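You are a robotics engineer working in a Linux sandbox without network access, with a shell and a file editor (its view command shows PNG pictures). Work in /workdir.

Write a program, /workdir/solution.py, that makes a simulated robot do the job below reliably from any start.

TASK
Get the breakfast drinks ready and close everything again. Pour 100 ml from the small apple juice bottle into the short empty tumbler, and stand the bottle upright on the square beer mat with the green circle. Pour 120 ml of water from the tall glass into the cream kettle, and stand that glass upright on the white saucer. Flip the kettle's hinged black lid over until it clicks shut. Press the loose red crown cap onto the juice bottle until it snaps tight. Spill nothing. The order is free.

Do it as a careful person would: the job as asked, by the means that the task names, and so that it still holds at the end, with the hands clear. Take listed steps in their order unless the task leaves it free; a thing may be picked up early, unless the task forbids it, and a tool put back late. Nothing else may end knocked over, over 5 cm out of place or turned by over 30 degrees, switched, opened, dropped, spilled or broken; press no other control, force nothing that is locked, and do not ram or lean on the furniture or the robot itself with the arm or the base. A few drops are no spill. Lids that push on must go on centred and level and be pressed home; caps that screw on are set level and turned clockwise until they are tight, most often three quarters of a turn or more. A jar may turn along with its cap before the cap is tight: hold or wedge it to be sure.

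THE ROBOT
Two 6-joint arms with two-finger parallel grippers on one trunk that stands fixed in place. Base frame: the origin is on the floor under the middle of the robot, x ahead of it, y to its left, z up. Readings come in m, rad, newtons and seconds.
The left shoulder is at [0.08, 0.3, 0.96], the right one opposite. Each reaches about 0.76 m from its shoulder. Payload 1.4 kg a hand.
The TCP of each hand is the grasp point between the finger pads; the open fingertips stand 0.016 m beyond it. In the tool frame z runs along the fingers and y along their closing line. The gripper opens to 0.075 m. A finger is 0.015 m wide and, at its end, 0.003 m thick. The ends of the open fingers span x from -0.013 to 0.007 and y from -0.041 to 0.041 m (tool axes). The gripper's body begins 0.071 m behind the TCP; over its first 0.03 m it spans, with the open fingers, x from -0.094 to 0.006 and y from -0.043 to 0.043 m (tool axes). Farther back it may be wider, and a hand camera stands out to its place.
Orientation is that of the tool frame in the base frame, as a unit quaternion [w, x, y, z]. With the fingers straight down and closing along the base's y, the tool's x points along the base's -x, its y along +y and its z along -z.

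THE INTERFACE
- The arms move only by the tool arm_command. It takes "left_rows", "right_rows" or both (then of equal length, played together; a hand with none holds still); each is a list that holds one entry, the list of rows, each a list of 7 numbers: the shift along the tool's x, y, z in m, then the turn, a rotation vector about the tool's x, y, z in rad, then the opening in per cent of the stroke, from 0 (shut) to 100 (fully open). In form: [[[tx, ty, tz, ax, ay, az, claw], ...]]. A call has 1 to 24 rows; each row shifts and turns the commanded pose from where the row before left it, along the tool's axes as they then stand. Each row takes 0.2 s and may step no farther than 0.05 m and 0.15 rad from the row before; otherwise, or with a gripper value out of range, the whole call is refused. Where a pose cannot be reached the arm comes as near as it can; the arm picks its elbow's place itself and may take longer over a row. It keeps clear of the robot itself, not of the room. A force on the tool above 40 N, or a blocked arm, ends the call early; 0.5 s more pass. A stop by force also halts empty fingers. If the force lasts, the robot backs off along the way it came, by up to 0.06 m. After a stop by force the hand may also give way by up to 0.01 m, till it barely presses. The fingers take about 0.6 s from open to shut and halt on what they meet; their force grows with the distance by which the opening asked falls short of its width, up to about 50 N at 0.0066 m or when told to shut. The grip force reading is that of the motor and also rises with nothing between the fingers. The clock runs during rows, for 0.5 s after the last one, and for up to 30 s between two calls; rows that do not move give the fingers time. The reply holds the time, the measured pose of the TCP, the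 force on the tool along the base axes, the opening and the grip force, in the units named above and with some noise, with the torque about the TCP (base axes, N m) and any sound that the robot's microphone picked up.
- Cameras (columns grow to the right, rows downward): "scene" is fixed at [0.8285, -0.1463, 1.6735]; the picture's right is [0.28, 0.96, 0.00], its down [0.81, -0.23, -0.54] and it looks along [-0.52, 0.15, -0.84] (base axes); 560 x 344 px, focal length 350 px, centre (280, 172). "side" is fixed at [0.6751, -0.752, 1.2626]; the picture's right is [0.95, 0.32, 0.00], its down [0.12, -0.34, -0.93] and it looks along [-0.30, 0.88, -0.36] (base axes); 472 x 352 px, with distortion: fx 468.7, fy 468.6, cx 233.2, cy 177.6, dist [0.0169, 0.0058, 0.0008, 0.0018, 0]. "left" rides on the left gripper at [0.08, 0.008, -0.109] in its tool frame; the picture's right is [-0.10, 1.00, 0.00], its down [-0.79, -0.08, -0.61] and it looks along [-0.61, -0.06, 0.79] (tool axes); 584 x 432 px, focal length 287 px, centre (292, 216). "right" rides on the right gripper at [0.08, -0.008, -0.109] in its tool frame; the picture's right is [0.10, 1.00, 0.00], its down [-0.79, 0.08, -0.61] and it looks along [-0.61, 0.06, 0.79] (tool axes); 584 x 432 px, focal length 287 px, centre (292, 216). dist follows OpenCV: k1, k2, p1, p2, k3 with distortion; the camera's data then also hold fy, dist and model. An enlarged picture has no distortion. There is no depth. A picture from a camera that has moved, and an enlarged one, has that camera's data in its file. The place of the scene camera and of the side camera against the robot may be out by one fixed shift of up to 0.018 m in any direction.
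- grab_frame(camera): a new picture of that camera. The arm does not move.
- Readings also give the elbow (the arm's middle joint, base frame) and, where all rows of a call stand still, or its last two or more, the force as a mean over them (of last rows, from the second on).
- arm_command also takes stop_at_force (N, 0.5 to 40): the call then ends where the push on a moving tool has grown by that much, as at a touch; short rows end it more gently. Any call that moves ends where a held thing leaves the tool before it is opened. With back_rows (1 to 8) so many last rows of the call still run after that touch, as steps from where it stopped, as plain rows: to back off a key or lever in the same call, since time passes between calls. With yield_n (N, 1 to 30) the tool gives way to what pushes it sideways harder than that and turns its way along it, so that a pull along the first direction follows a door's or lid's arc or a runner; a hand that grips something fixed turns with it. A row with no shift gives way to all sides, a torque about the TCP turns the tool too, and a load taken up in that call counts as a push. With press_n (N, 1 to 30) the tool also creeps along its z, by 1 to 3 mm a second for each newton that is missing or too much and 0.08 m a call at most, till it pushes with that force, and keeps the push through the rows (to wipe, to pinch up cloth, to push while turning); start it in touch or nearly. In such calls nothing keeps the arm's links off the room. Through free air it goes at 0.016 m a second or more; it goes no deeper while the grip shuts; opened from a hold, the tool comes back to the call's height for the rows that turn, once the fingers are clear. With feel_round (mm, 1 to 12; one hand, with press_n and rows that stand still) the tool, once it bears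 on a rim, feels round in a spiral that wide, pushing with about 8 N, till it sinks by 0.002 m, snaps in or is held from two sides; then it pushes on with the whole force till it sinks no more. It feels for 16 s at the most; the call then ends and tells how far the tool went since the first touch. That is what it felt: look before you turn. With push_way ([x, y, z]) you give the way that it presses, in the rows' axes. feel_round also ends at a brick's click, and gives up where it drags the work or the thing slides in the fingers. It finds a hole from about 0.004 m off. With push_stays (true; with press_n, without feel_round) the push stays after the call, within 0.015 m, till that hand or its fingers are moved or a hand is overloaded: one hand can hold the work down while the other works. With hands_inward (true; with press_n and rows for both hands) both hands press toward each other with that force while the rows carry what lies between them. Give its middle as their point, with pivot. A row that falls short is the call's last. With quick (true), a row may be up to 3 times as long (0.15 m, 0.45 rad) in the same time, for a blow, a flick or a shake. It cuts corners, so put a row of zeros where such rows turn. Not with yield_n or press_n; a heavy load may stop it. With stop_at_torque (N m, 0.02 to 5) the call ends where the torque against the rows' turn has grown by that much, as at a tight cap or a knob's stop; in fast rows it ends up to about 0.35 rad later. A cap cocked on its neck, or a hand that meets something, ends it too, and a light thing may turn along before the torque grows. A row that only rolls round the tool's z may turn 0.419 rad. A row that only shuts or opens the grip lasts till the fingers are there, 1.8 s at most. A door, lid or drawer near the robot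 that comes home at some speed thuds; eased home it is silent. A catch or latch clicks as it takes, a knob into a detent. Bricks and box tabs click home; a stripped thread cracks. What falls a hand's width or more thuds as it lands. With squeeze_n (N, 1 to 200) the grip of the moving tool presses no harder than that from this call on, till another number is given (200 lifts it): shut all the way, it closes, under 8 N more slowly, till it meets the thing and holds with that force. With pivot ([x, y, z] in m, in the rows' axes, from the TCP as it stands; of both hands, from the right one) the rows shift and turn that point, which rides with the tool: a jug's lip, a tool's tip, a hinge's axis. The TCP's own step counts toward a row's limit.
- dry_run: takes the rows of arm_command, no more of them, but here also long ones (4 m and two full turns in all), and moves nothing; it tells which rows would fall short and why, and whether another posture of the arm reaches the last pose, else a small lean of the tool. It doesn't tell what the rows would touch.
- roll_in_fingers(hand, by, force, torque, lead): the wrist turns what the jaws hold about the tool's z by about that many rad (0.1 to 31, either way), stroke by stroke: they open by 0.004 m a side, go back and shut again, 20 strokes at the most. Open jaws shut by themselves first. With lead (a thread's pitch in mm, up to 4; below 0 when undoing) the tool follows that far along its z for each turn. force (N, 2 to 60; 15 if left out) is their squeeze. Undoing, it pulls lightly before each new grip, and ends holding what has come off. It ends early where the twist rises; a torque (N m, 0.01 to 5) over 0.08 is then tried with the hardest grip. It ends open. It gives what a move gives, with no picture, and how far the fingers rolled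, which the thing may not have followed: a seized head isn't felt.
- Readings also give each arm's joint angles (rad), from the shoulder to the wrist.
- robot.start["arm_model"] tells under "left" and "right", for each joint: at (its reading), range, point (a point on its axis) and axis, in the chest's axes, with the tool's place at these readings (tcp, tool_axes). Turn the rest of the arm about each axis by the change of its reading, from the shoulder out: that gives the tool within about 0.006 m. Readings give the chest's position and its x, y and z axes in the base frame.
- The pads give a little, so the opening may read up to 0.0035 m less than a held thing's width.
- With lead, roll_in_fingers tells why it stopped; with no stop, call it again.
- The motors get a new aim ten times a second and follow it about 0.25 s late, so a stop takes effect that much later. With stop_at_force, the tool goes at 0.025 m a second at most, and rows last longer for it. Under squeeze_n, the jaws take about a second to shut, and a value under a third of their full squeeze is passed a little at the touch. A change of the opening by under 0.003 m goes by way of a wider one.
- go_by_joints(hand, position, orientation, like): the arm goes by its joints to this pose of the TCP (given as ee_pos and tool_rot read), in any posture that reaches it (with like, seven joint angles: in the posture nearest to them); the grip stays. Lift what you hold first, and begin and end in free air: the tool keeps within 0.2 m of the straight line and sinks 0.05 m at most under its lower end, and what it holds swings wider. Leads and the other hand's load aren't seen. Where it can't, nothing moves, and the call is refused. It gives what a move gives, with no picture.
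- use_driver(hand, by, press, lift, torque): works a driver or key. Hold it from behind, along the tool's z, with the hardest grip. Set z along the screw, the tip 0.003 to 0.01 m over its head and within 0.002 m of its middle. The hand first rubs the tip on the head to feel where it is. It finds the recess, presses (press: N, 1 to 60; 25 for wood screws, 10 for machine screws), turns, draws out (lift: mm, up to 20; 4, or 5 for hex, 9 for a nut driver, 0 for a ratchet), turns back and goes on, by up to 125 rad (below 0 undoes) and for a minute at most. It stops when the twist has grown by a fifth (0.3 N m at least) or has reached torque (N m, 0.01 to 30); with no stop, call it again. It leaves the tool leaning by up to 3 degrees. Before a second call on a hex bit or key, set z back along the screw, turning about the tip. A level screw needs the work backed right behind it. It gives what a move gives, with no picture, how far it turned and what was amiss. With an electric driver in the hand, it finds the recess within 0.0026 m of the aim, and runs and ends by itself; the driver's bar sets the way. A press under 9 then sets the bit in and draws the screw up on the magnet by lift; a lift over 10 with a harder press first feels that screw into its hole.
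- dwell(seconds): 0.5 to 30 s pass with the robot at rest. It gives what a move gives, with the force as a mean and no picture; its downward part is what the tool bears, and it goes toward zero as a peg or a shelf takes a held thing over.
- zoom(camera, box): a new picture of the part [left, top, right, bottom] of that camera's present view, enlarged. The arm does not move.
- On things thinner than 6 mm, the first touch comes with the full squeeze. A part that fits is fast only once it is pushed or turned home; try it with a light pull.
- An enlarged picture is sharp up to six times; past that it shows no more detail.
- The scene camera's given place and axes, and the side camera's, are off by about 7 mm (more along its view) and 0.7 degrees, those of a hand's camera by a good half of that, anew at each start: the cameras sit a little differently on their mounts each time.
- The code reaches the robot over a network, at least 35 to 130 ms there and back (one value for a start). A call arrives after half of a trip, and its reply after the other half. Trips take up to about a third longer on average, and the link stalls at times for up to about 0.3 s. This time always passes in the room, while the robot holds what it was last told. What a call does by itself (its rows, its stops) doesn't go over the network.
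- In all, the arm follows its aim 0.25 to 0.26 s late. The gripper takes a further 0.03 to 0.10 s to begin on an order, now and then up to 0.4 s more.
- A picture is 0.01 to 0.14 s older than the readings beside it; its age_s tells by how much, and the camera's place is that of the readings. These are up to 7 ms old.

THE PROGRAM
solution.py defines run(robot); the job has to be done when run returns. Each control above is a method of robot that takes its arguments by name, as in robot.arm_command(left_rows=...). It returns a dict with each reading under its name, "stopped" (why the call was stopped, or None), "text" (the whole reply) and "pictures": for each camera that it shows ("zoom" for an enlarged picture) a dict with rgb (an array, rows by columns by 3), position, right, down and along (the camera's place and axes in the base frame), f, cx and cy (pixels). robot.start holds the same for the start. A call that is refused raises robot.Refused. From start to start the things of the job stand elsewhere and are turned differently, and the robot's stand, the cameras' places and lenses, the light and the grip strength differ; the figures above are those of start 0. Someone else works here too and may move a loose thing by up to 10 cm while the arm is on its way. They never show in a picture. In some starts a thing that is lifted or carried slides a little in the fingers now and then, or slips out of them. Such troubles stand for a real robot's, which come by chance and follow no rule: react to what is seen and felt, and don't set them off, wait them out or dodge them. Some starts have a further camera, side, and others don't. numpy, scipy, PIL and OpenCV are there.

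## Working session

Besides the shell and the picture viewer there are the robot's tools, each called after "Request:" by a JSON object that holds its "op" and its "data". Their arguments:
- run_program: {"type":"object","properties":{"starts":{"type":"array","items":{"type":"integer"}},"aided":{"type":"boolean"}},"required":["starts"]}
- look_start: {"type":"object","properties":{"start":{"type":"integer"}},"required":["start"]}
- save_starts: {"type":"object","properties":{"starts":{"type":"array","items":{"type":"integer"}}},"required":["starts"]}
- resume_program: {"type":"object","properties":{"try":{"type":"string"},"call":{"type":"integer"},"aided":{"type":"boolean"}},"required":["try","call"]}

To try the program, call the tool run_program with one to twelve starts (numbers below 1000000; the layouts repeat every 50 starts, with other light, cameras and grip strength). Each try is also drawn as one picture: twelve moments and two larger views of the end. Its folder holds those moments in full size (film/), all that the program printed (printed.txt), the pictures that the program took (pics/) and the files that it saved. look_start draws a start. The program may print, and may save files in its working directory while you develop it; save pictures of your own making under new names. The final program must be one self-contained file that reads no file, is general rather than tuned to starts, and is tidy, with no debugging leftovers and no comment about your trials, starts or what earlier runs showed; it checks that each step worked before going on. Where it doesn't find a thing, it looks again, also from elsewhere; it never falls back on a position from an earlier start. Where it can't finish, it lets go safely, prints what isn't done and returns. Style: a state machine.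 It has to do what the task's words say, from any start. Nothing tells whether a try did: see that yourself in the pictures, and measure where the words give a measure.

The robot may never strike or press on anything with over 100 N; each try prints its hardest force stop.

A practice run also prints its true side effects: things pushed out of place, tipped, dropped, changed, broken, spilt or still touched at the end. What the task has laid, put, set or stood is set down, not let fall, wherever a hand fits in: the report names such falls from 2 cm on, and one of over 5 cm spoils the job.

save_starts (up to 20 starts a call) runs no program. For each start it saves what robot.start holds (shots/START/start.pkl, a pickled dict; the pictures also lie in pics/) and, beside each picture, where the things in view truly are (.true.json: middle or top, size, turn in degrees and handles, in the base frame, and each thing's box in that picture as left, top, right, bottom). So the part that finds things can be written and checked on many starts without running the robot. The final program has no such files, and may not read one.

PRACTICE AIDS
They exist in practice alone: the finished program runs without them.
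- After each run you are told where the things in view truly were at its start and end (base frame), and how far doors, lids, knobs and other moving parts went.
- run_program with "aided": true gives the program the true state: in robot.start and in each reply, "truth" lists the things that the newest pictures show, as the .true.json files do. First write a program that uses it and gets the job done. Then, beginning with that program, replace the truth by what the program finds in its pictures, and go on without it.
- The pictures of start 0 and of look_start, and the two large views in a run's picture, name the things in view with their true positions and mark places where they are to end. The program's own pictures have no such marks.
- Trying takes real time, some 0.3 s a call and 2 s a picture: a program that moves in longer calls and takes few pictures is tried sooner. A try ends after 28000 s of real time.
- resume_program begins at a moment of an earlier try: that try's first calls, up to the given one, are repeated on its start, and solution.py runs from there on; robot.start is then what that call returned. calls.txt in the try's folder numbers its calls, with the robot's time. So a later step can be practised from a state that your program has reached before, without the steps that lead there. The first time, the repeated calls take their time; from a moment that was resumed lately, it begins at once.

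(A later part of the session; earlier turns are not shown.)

View /workdir/view/m.png

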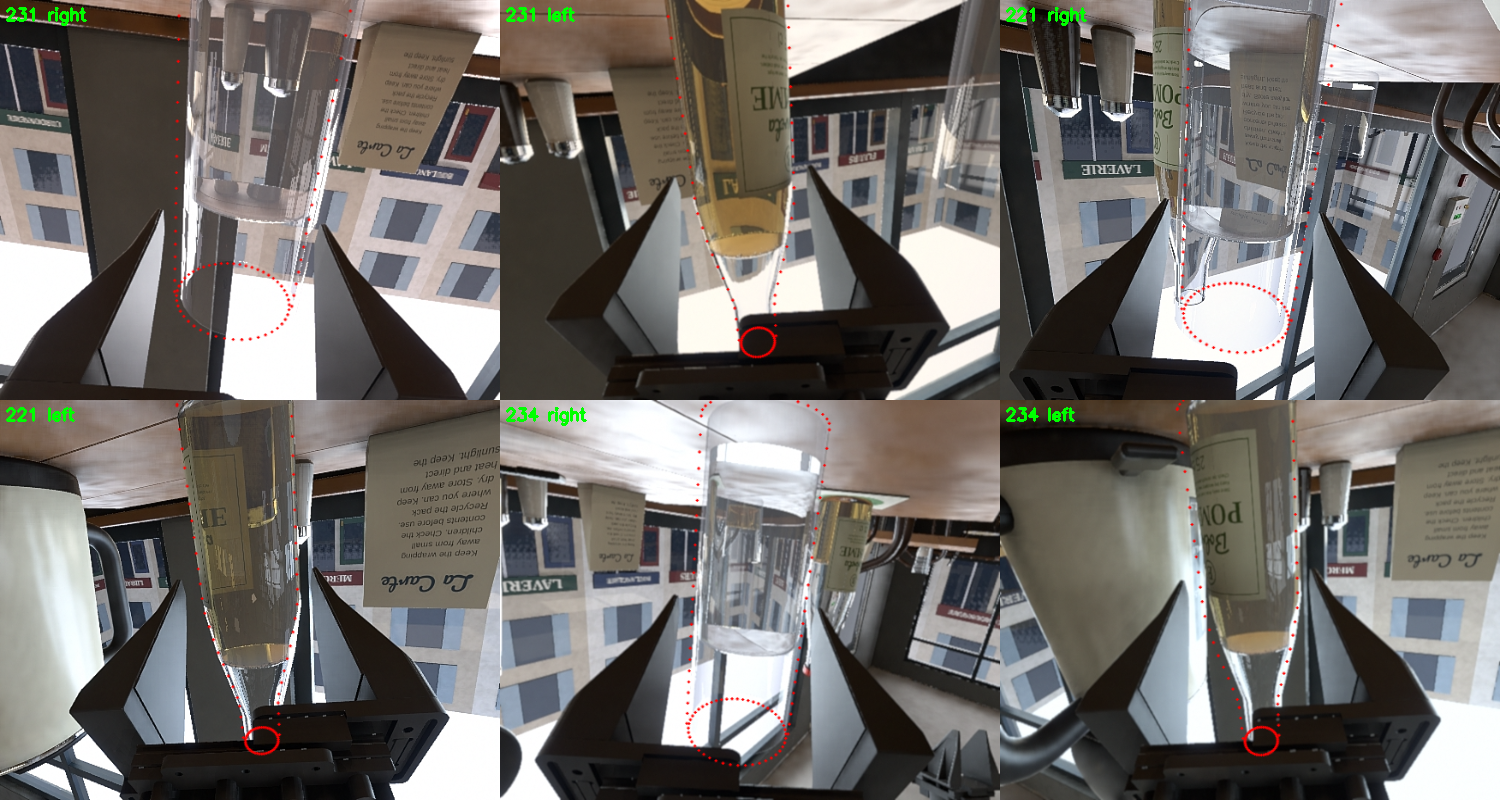

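```bash
cd /workdir && wc -l src/*.py && cat src/h_job.py
```

```text
   186 src/a_geometry.py
    35 src/audit.py
   124 src/b_things.py
   337 src/c_planning.py
   187 src/d_arm.py
    66 src/dev.py
    52 src/devbase.py
   177 src/e_views.py
    44 src/exp1.py
    34 src/exp10.py
    34 src/exp11.py
    20 src/exp12.py
    25 src/exp13.py
    26 src/exp14.py
    10 src/exp15.py
    13 src/exp16.py
    13 src/exp17.py
    13 src/exp18.py
    21 src/exp19.py
    24 src/exp2.py
    18 src/exp20.py
    19 src/exp21.py
    17 src/exp22.py
    15 src/exp3.py
    45 src/exp4.py
    65 src/exp5.py
    11 src/exp6.py
    32 src/exp7.py
    21 src/exp8.py
    43 src/exp9.py
    60 src/exp_arm.py
   176 src/f_finding.py
   268 src/g_table.py
   556 src/h_job.py
    60 src/kin.py
    15 src/ref.py
    14 src/restore.py
    19 src/stray.py
  2895 total


# ---------------------------------------------------------------------------------------------------------------
# The job, as a state machine: each state does one step, checks it and returns the next state.
# ---------------------------------------------------------------------------------------------------------------

SHORTFALL, LEAST_PULSE, GAUGE_ERROR = 6.0, 9.0, 4.0
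RUN_UP, CUT_OFF, CAUTION = rad(8), rad(7.2), 0.85
MOST_PULSES, MOST_TROUBLES, MOST_STEPS = 6, 6, 60
PRESSES = (2, 4, 6, 8, 10, 12, 14, 16)
CAP_NUDGES = (0.0, 0.0, 0.001, -0.001)
NEEDS = {"bottle": "survey", "glass": "survey", "cap": "bottle", "lid": "glass"}


@dataclass
class Drink:
    """One pour of the job. It is made in pulses, with a look at the level after each.

    A trickle would cling to the vessel's wall, so a pulse sets in at once, keeps up an even flow (ml a second) and is
    cut off. pulse holds the tilts of the last pulse till its outcome has been measured; way and tool tell in which
    direction it was made and how the hand stood for it.
    """

    vessel: str
    receiver: str
    stand: str
    amount: float
    first_pulse: float
    ready_tilt: float
    most_tilt: float
    flow: float
    content: float = None
    poured: float = 0.0
    pulses: int = 0
    pulse: np.ndarray = None
    tilt_error: float = 0.0
    way: float = None
    tool: np.ndarray = None
    checked: bool = False
    placings: int = 0

    @property
    def unmeasured(self):
        return self.pulse is not None

    @property
    def wanting(self):
        return self.amount - self.poured > SHORTFALL and self.pulses < MOST_PULSES

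    @property
    def leeway(self):
        """How far the vessel may stand off the middle of its stand; more is allowed once it has been set anew."""
        return np.interp(self.placings, [1, 3], [0.009, 0.017])

    @property
    def left(self):
        return self.content - self.poured

    @property
    def weight(self):
        return EMPTY_WEIGHTS[self.vessel] + 0.0098 * self.left

    @property
    def start_tilt(self):
        return max(self.ready_tilt, VESSELS[self.vessel].onset(self.left) - self.tilt_error - RUN_UP)

    def outflow(self, tilts, error):
        """The millilitres that have run out at the end of each row, with the rows going from one tilt to the next."""
        fine = np.interp(np.arange(0.25, len(tilts) - 0.9, 0.25), np.arange(len(tilts)), tilts)
        return VESSELS[self.vessel].poured(self.left, fine + error, ROW_TIME / 4)[3::4]

    def next_pulse(self, tool):
        """The tilts, from row to row, that let out what is wanted next, or less if the hand stands in a new way."""
        wanted = self.first_pulse
        if self.pulses:
            steady = gap_between(tool, self.tool)[1] < rad(1)
            wanted = max((self.amount - self.poured) * (1 if steady else CAUTION), LEAST_PULSE)
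        rows = int(np.clip(round(wanted / self.flow / ROW_TIME), 3, 16))
        onsets = VESSELS[self.vessel].onset(self.left - np.linspace(0, wanted, rows)) - self.tilt_error

        def tilts(lead):
            flowing, raised = np.minimum(onsets + lead, self.most_tilt), self.ready_tilt - Pour.LOWERING
            return np.r_[np.linspace(self.start_tilt, flowing[0], 4)[:-1], flowing[:-1],
                         np.arange(flowing[-1], raised, -CUT_OFF), raised]

        leads = rad(np.arange(0, 16, 0.5))
        return tilts(np.interp(wanted, [self.outflow(tilts(lead), self.tilt_error)[-1] for lead in leads], leads))

    def learn(self, poured):
        """Takes in what a look showed to have been poured in all, and the error of the tilt that explains it."""
        errors = self.tilt_error + rad(np.linspace(-3, 3, 13))
        error = np.interp(poured - self.poured, [self.outflow(self.pulse, error)[-1] for error in errors], errors)
        self.tilt_error += (error - self.tilt_error) * (0.8 if self.pulses == 1 else 0.35)
        self.poured, self.pulse, self.checked = poured, None, False


class Job:
    def __init__(self, robot):
        self.arms = {hand: Arm(robot, hand) for hand in SIDE}
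        self.table = Table(robot, self.arms)
        self.drinks = {
            "bottle": Drink("bottle", "tumbler", "mat", amount=100, first_pulse=72, flow=24,
                            ready_tilt=rad(69), most_tilt=rad(96)),
            "glass": Drink("glass", "kettle", "saucer", amount=120, first_pulse=90, flow=28,
                           ready_tilt=rad(54), most_tilt=rad(85))}
        self.to_do, self.part = ["survey", "bottle", "cap", "glass", "lid"], "survey"
        self.steps, self.troubles = Counter(), Counter()
        self.arm, self.presses = self.arms["left"], 0
        self.drink = self.pour = self.source = self.mouth = None

    def run(self):
        state = self.withdraw
        while state:
            say('STATE', state.__name__, self.part, 't', LAST.get('time'))
            self.steps[self.part] += 1
            try:
                if self.steps[self.part] % MOST_STEPS == 0:
                    raise Trouble("it makes no headway")
                state = state()
            except (Trouble, ValueError, self.table.robot.Refused) as trouble:
                say('TROUBLE', repr(trouble), __import__('traceback').format_exc() if isinstance(trouble, ValueError) else '')
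                print(f"Trouble with the {self.part}: {trouble}")
                self.troubles[self.part] += 1
                if state in (self.recover, self.clear_hands):
                    self.table.doubted.clear()
                state = self.recover if self.troubles[self.part] <= MOST_TROUBLES + 2 else self.finish

    def done(self):
        """Ticks off the present part. Once a drink has been closed, its vessel is to be looked at a last time."""
        self.to_do.remove(self.part)
        if NEEDS.get(self.part) in self.drinks.keys() - self.to_do:
            self.to_do.append(NEEDS[self.part])
        return self.clear_hands

    def withdraw(self):
        for arm in self.arms.values():
            arm.opening = 0.0
            arm.follow([shifted(arm.goal, [-0.08, 0, 0.1]), arm.chain.tool(PARKED[arm.hand])])
            arm.hop(arm.goal)
        return self.survey

    def survey(self):
        self.table.survey(rad(3) * (self.troubles["survey"] % 3))
        for name, drink in self.drinks.items():
            drink.content = self.table.gauge(name, (drink.amount, np.inf), least=1, most=3)
            if drink.content is None:
                raise Trouble(f"the level in the {name} is not to be seen")
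        self.order_parts()
        return self.done()

    def order_parts(self):
        """Begins with the drink after which both have more room."""
        table, merits = self.table, {}
        things = dict(table.things)
        for first, second in (("bottle", "glass"), ("glass", "bottle")):
            merit = plan_transfer(table, self.drinks[first])[0]
            table.things[first] = pose(table.seat(self.drinks[first].stand))
            table.lid_angle = 0.0 if first == "glass" else LID_OPEN
            both = [merit, plan_transfer(table, self.drinks[second])[0]]
            say('   order', first, mm(both))
            merits[first] = min(both) + 0.2 * sum(both)
            table.things, table.lid_angle = dict(things), LID_OPEN
        if merits["glass"] > merits["bottle"]:
            self.to_do = ["survey", "glass", "lid", "bottle", "cap"]

    def clear_hands(self):
        for arm in self.arms.values():
            way_out, arm.way_out = arm.way_out, None
            if way_out is not None:
                arm.follow([shifted(arm.goal, way_out)], speed=0.07)
        for arm in self.arms.values():
            self.table.park(arm)
        return self.choose

    def choose(self):
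        """Takes the next part that can be done; a troublesome one waits for the others, and at last is given up."""
        hopeful = [part for part in self.to_do if self.troubles[part] < MOST_TROUBLES]
        begun = [name for name, drink in self.drinks.items() if drink.pulses]
        awaited = [part for part in self.to_do if part in hopeful or part not in begun]
        parts = [part for part in hopeful if NEEDS.get(part) not in awaited]
        if not parts:
            return self.finish
        self.part = min(parts, key=lambda part: self.troubles[part] // 3)
        return {"survey": self.survey, "cap": self.take_cap, "lid": self.shut_lid}.get(self.part, self.check_drink)

    def reach_for(self, name, tool, away, opening):
        """Brings the open hand nearly to a grip on a thing, with looks on the way. Tells whether it is still there."""
        arm, table = self.arm, self.table
        arm.opening = opening
        if table.approach(arm, shifted(tool, away), name):
            return False
        arm.way_out = away
        arm.follow([shifted(tool, 0.15 * away)], speed=0.07)
        arm.settle()
        return not table.confirm(name)

    def grasp(self, name, grip):
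        """Shuts the fingers on a standing thing, which that brings into the middle between them."""
        arm, opening = self.arm, self.arm.opening
        arm.open_to(0.0)
        say('   grasp', name, 'width', arm.width, 'tool err', mm(arm.tool[:3, 3] - arm.goal[:3, 3]))
        if abs(arm.width - GRIP_WIDTHS[name]) > 0.005:
            arm.open_to(opening)
            self.table.doubted.add(name)
            raise Trouble(f"the fingers did not close on the {name}")
        self.source = self.table.things.pop(name)[:3, 3]
        grip = np.linalg.inv(arm.tool) @ pose(self.source, rot_about(2, bearing((arm.tool @ grip)[:3, 0])))
        grip[1, 3] = -grip[1, 2] * (0.08 if name in VESSELS else 0.0)
        arm.hold(name, grip)

    def set_down(self, place):
        """Lowers what the hand holds onto a place till that bears it, and lets go."""
        arm = self.arm
        tool = standing_tools(place, arm.grip, bearing((arm.goal @ arm.grip)[:3, 0]))
        for height in (0.04, 0.025, 0.01):
            arm.hop(shifted(tool, height * UP))
        if arm.borne > 0.7 * arm.weight:
            arm.settle(0.003)
        for share in (0.6, 0.5, 0.0):
            arm.hop(shifted(tool, -0.002 * UP), share * arm.weight)
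        say('   down: tool err', mm(arm.tool[:3, 3] - tool[:3, 3]), 'true err', true_error(arm.held, arm.tool @ arm.grip, True))
        self.let_go(place[2])

    def let_go(self, height):
        arm, name = self.arm, self.arm.held
        self.table.note(name, pose([*(arm.tool @ arm.grip)[:2, 3], height]))
        arm.held = None
        arm.open_to(STROKE if name in VESSELS else CAP_OPENING)
        arm.relax()

    def check_drink(self):
        """A drink is done when enough has been poured and its vessel stands in the middle of its stand."""
        table = self.table
        drink = self.drink = self.drinks[self.part]
        table.review([drink.vessel])
        if drink.unmeasured:
            self.measure(looks=3)
        if drink.unmeasured:
            raise Trouble("the level is not to be seen")
        if not drink.wanting and not drink.checked:
            poured = self.read_poured(drink.poured + np.array([-45, 45]), least=2, most=3)
            say('   CHECKED', drink.vessel, poured, 'was %.1f' % drink.poured)
            drink.checked = True
            if poured is not None:
                drink.poured = poured if abs(poured - drink.poured) > 2 * GAUGE_ERROR else (poured + drink.poured) / 2
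        off_centre = np.linalg.norm((table.place(drink.vessel) - table.place(drink.stand))[:2])
        say('   standing off by', mm([off_centre]), 'true', true_error(drink.vessel, table.things[drink.stand]))
        return self.take_vessel if drink.wanting or off_centre > drink.leeway else self.done()

    def take_vessel(self):
        table, drink, name = self.table, self.drink, self.part
        if drink.wanting:
            table.confirm(drink.receiver)
        merit, hand, grip = plan_transfer(table, drink)
        say('   plan', name, hand, mm([merit]), mm(np.linalg.inv(grip)[:3, 3]), 'pitch %.0f' % np.degrees(np.arcsin(-grip[2, 2])))
        if merit < LEAST_MERIT:
            raise Trouble(f"no room to handle the {name}")
        self.arm, self.pour, place = self.arms[hand], None, table.place(name)
        tool, away, _ = plan_stand(table.space(hand, [name] + table.under(place)), name, place, grip)
        if not self.reach_for(name, tool, away, STROKE):
            return self.clear_hands
        self.arm.follow([tool], speed=0.03)
        self.arm.settle()
        self.grasp(name, grip)
        return self.lift_vessel

    def lift_vessel(self):
        arm, weight, standing = self.arm, self.drink.weight, self.arm.goal
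        arm.reset_trim()
        arm.hop(standing, weight / 2)
        for height in (0.005, 0.02, 0.04, HOVER):
            arm.hop(shifted(standing, height * UP), weight)
            say('      lift', height, 'borne %.1f of %.1f' % (arm.borne, weight), 'tool err', mm(arm.tool[:3, 3] - arm.goal[:3, 3]), 'true err', true_error(arm.held, arm.tool @ arm.grip, True))
            if arm.borne < weight / 2:
                arm.report_slip()
        self.table.check_grip(arm)
        arm.way_out = None
        return self.carry_to_receiver if self.drink.wanting else self.carry_to_stand

    def pouring_tools(self, tilts):
        return self.pour.vessel_pose(np.asarray(tilts, float)) @ np.linalg.inv(self.arm.grip)

    def tilt_between(self, first, last):
        self.arm.follow(self.pouring_tools(np.linspace(first, last, 12)), speed=0.1, spin=0.4)

    def carry_to_receiver(self):
        arm, table, drink = self.arm, self.table, self.drink
        table.review()
        self.pour = plan_pour(table.space(arm.hand), drink, table.place(drink.receiver), arm.grip, self.pour)
        say('   pour plan', mm([self.pour.merit]), 'way/turn', np.degrees([self.pour.way, self.pour.turn]).round(), mm([self.pour.gap, self.pour.aside]))
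        if self.pour.merit < 2 * LEAST_MERIT:
            raise Trouble(f"no room to pour into the {drink.receiver}")
        table.travel(arm, self.pouring_tools([0])[0])
        return self.pour_pulse

    def pour_pulse(self):
        arm, table, drink = self.arm, self.table, self.drink
        raised = drink.ready_tilt - Pour.LOWERING
        if table.confirm(drink.receiver):
            return self.carry_to_receiver
        self.tilt_between(0, raised)
        try:
            if not table.confirm(drink.receiver, needed=False):
                self.tip(raised)
        finally:
            self.tilt_between(raised, 0)
        former_grip = arm.grip
        table.check_grip(arm)
        if drink.unmeasured:
            true_poses = self.pour.vessel_pose(drink.pulse) @ np.linalg.inv(former_grip) @ arm.grip
            drink.pulse = np.arccos(true_poses[:, 2, 2])
            self.measure(looks=0)
        return self.carry_to_stand if drink.unmeasured or not drink.wanting else self.carry_to_receiver

    def tip(self, raised):
        arm, drink = self.arm, self.drink
        steps = round((drink.start_tilt - raised) / rad(4))
        for tool in self.pouring_tools(np.linspace(raised, drink.start_tilt, steps + 1)[1:]):
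            arm.hop(tool)
        say('   before ready: tool err', mm(arm.tool[:3, 3] - arm.goal[:3, 3]), 'tilt miss %.2f' % np.degrees(np.arccos((arm.tool @ arm.grip)[2, 2]) - drink.start_tilt))
        arm.settle(0.0, 1)
        arm.settle(0.005, 2)
        say('   ready: tool err', mm(arm.tool[:3, 3] - arm.goal[:3, 3]), 'tilt miss %.2f' % np.degrees(np.arccos((arm.tool @ arm.grip)[2, 2]) - drink.start_tilt), 'true err', true_error(drink.vessel, self.table.pose_of(drink.vessel), True))
        tool = self.pouring_tools([drink.ready_tilt])[0]
        drink.pulse, drink.pulses = drink.next_pulse(tool), drink.pulses + 1
        drink.way, drink.tool = self.pour.way, tool
        outflow = drink.outflow(drink.pulse, drink.tilt_error)
        say('   PULSE', drink.vessel, 'start %.1f peak %.2f rows %d error %.2f expect %.1f from %.1f' % (np.degrees(drink.start_tilt), np.degrees(drink.pulse.max()), len(outflow), np.degrees(drink.tilt_error), outflow[-1], drink.left))
        arm.send(arm.aims_for(self.pouring_tools(drink.pulse[1:]), arm.weight - 0.0098 * outflow))

    def read_poured(self, span, least, most):
        """How much has been poured, or None: juice as it stands in the tumbler, water by what the glass has left."""
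        drink = self.drink
        if drink.receiver == "tumbler":
            return self.table.gauge(drink.receiver, span, least, most)
        left = self.table.gauge(drink.vessel, drink.content - span[::-1], least, most)
        return None if left is None else drink.content - left

    def measure(self, looks):
        """Reads the outcome of the last pulse, with up to so many looks by an idle hand."""
        drink = self.drink
        expected = drink.poured + drink.outflow(drink.pulse, drink.tilt_error)[-1]
        self.arm.rest(1.0)
        poured = self.read_poured(np.array([max(drink.poured - 10, expected - 55), expected + 55]), 0, looks)
        if poured is not None:
            drink.learn(poured)
            say('   POURED', drink.vessel, '%.1f (expected %.1f) error now %.2f' % (poured, expected, np.degrees(drink.tilt_error)))

    def hover_over(self, place, least_merit=-np.inf):
        """Carries the vessel to above a place from which the hand can get away."""
        arm, table = self.arm, self.table
        tool, way_out, merit = plan_stand(table.space(arm.hand, table.under(place)), arm.held, place, arm.grip)
        say('   stand plan', mm([merit]))
        if merit < least_merit:
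            raise Trouble(f"no room to set the {arm.held} down")
        table.travel(arm, shifted(tool, HOVER * UP))
        arm.way_out = way_out

    def carry_to_stand(self):
        arm, table, drink = self.arm, self.table, self.drink
        table.review()
        self.hover_over(table.seat(drink.stand), 2 * LEAST_MERIT)
        table.check_grip(arm)
        if drink.unmeasured:
            self.measure(looks=2)
        if drink.wanting and not drink.unmeasured:
            return self.carry_to_receiver
        if table.confirm(drink.stand):
            return self.carry_to_stand
        self.set_down(table.seat(drink.stand))
        drink.placings += 1
        return self.clear_hands

    def take_cap(self):
        table = self.table
        table.review(["cap", "bottle"])
        merit, hand, grip = plan_capping(table)
        say('   cap plan', hand, mm([merit]), 'pitch %.0f' % np.degrees(np.arccos(-grip[2, 2])))
        if merit < 0:
            raise Trouble("no room to handle the cap")
        arm = self.arm = self.arms[hand]
        tool = plan_cap(table.space(hand, ["cap"]), table.place("cap"), grip)[0]
        if not self.reach_for("cap", tool, 0.05 * UP, CAP_OPENING):
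            return self.clear_hands
        tool = shifted(tool, self.centre_on_cap())
        arm.follow([tool], speed=0.03)
        self.grasp("cap", grip)
        self.find_cap_in_hand([0.008, 0.005, 0])
        arm.follow([shifted(tool, 0.05 * UP)], speed=0.06)
        arm.way_out, self.presses = None, 0
        return self.carry_cap

    def centre_on_cap(self):
        """Moves the open fingers to over where the hand's own camera shows the cap; returns that shift."""
        arm, table = self.arm, self.table
        views = table.close_views("cap", [arm.hand])
        frame, agreement, _ = table.locate("cap", views, table.place("cap"), (0.012, 0.012))
        shift = frame[:3, 3] - table.place("cap")
        if agreement < 0.5 or np.linalg.norm(shift) < 0.004:
            return np.zeros(3)
        table.note("cap", frame)
        arm.follow([shifted(arm.goal, shift)], speed=0.03)
        arm.settle()
        return shift

    def find_cap_in_hand(self, reach):
        arm, held = self.arm, self.table.pose_of("cap")
        views = self.table.views_round([arm.hand], held[:3, 3], 0.035)
        for view in views:
            view.robot_balls = NO_BALLS
        views += [stencil(view, "cap") for view in views]
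        frame, agreement, _ = fit(views, partial(outline, "cap"), held, [*reach, 0, 0, 0], finest=0.0002)
        say('      cap in hand', dump('cap', views=views, held=held, reach=reach, tool=arm.tool, frame=frame), mm((np.linalg.inv(held) @ frame)[:3, 3]), 'q %.2f' % agreement, 'grip', mm((np.linalg.inv(arm.tool) @ frame)[:3, 3]), 'err', true_error('cap', frame, True))
        if agreement < 0.4:
            raise Trouble("the cap does not sit well in the fingers")
        arm.grip = np.linalg.inv(arm.tool) @ frame

    def carry_cap(self):
        arm, table = self.arm, self.table
        mouth = table.place("bottle") + VESSELS["bottle"].height * UP
        tool, merit = plan_cap(table.space(arm.hand, ["bottle"]), mouth, arm.grip)
        if merit < 0:
            raise Trouble("no room to set the cap on")
        table.travel(arm, shifted(tool, 0.045 * UP))
        arm.settle()
        if table.confirm("bottle"):
            return self.carry_cap
        self.mouth = mouth
        self.find_cap_in_hand([0, 0.002, 0.005])
        return self.aim_cap

    def aim_cap(self):
        """Brings the cap over the mouth. The hand's camera sees both, so its own errors cancel."""
        arm, table = self.arm, self.table
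        for height, reach in ((0.032, 0.01), (0.022, 0.003)):
            self.lower_cap(height)
            views = table.views_round([arm.hand], self.mouth, 0.035)
            cap = np.array([[*table.pose_of("cap")[:3, 3] + CAP_HEIGHT / 2 * UP, CAP_RADIUS + 0.001]])
            frame, agreement, _ = fit(views, mouth_ring, pose(self.mouth), [reach, reach, 0, 0, 0, 0], cap, 0.0002)
            say('      mouth', dump('mouth', views=views, before=self.mouth, frame=frame, cap=table.pose_of('cap'), tool=arm.tool), mm(frame[:3, 3] - self.mouth), 'q %.2f' % agreement, 'err', true_error('bottle', frame), 'cap err', true_error('cap', table.pose_of('cap'), True))
            if agreement < 0.45:
                table.doubted.add("bottle")
                raise Trouble("the bottle's mouth is not to be seen")
            self.mouth = frame[:3, 3]
        self.mouth = self.mouth + CAP_NUDGES[self.presses] * table.pose_of("cap")[:3, 0]
        for height in (0.014, 0.009, 0.005):
            self.lower_cap(height)
        for _ in range(4):
            if self.lower_cap(0.003) < 0.0005:
                break
        return self.press_cap

    def lower_cap(self, height):
        """Takes the cap to a height over the mouth; returns how far to the side of it that leaves the cap."""
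        arm = self.arm
        arm.rebase()
        arm.follow([shifted(arm.goal, self.mouth + height * UP - self.table.pose_of("cap")[:3, 3])], speed=0.02)
        say('      lower', height, 'model', mm(self.table.pose_of('cap')[:3, 3] - self.mouth), 'true cap-mouth', cap_offset())
        return np.linalg.norm((self.table.pose_of("cap")[:3, 3] - self.mouth)[:2])

    def press_cap(self):
        """Presses harder and harder till the cap snaps.

        If it met the mouth at another height than thought, it may have been aimed amiss; then it is pressed less
        hard, and aimed anew with that height.
        """
        arm, table = self.arm, self.table
        arm.heard, arm.way_out = "", 0.04 * UP
        self.lower_cap(-0.006)
        touch = table.pose_of("cap")[:3, 3]
        for force in PRESSES:
            arm.follow([arm.goal], weight=-force)
            moved = table.pose_of("cap")[:3, 3] - touch
            say('      press', force, 'model', mm(moved), 'true cap-mouth', cap_offset())
            amiss = force >= 12 and abs(touch[2] - self.mouth[2]) > 0.0012 and moved[2] > -0.003
            if "snap" in arm.heard or amiss or np.linalg.norm(moved[:2]) > 0.006:
                break
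        arm.follow([arm.goal], weight=0.0)
        if "snap" in arm.heard:
            arm.held = None
            arm.open_to(CAP_OPENING)
            arm.relax()
            say('   capped', cap_offset())
            return self.done()
        self.mouth, self.presses = np.r_[self.mouth[:2], touch[2]], self.presses + 1
        arm.follow([shifted(arm.goal, 0.048 * UP)], speed=0.04)
        if self.presses == len(CAP_NUDGES):
            raise Trouble("the cap does not snap on")
        self.find_cap_in_hand([0.004, 0.002, 0])
        return self.aim_cap

    def shut_lid(self):
        table = self.table
        table.review(["kettle"])
        kettle = table.things["kettle"]
        options = [(*plan_lid(table.space(hand, ["lid"]), kettle), arm) for hand, arm in self.arms.items()]
        choice, merit, arm = max(options, key=lambda option: option[1])
        say('   lid plan', arm.hand, mm([o[1] for o in options]))
        if merit < -0.01:
            raise Trouble("no room to shut the lid")
        self.arm, arm.opening = arm, 0.0
        if table.approach(arm, lid_stroke(kettle, choice, LID_BEHIND), "kettle"):
            return self.clear_hands
        arm.heard, angle = "", LID_BEHIND
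        for lower, force in ((rad(40), 0), (rad(15), 0), (0, 0), (0, 4), (0, 10)):
            arm.follow(lid_stroke(kettle, choice[None], np.linspace(angle, lower, 12)), speed=0.06, weight=-force)
            arm.rest()
            angle = lower
            if "click" in arm.heard:
                break
        arm.follow([arm.goal], weight=0.0)
        arm.follow(lid_stroke(kettle, choice[None], np.linspace(angle, rad(70), 8)), speed=0.1)
        if "click" not in arm.heard:
            raise Trouble("the lid did not click")
        table.lid_angle = 0.0
        return self.done()

    def recover(self):
        """Lets go safely of whatever is held, so that its part can be tried again."""
        arm, table = self.arm, self.table
        if arm.held and arm.slipped and (arm.width < 0.004 or (arm.held in VESSELS and arm.borne < arm.weight / 2)):
            self.let_go(self.source[2])
        for name in sorted(table.doubted) if arm.held else []:
            table.seek(name)
        if arm.held in VESSELS:
            if arm.width < arm.first_width - NARROWING:
                heights, radii = VESSELS[arm.held].outer[:1:-1].T
                slide = np.interp(arm.width / 2 + 0.001, radii, heights) - np.linalg.inv(arm.grip)[2, 3]
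                arm.grip = arm.grip @ pose(-slide * UP)
            self.put_back()
        elif arm.held:
            arm.follow([shifted(arm.goal, 0.03 * UP)], speed=0.05, weight=0.0)
            table.travel(arm, shifted(plan_cap(table.space(arm.hand), self.source, arm.grip)[0], 0.05 * UP))
            arm.way_out = 0.05 * UP
            self.set_down(self.source)
        return self.clear_hands

    def put_back(self):
        """Stands the vessel where it was taken from, or on its stand if there is no way back."""
        place = self.source
        try:
            self.hover_over(place, 2 * LEAST_MERIT)
        except Trouble:
            place = self.table.seat(self.drink.stand)
            self.hover_over(place)
        self.set_down(place)

    def finish(self):
        print("Not done: " + ", ".join(self.to_do) if self.to_do else "All done.")
        for drink in self.drinks.values():
            print(f"Poured {drink.poured:.0f} ml of {drink.amount} ml into the {drink.receiver}.")


def run(robot):
    robot = Rec(robot)
    Job(robot).run()
```

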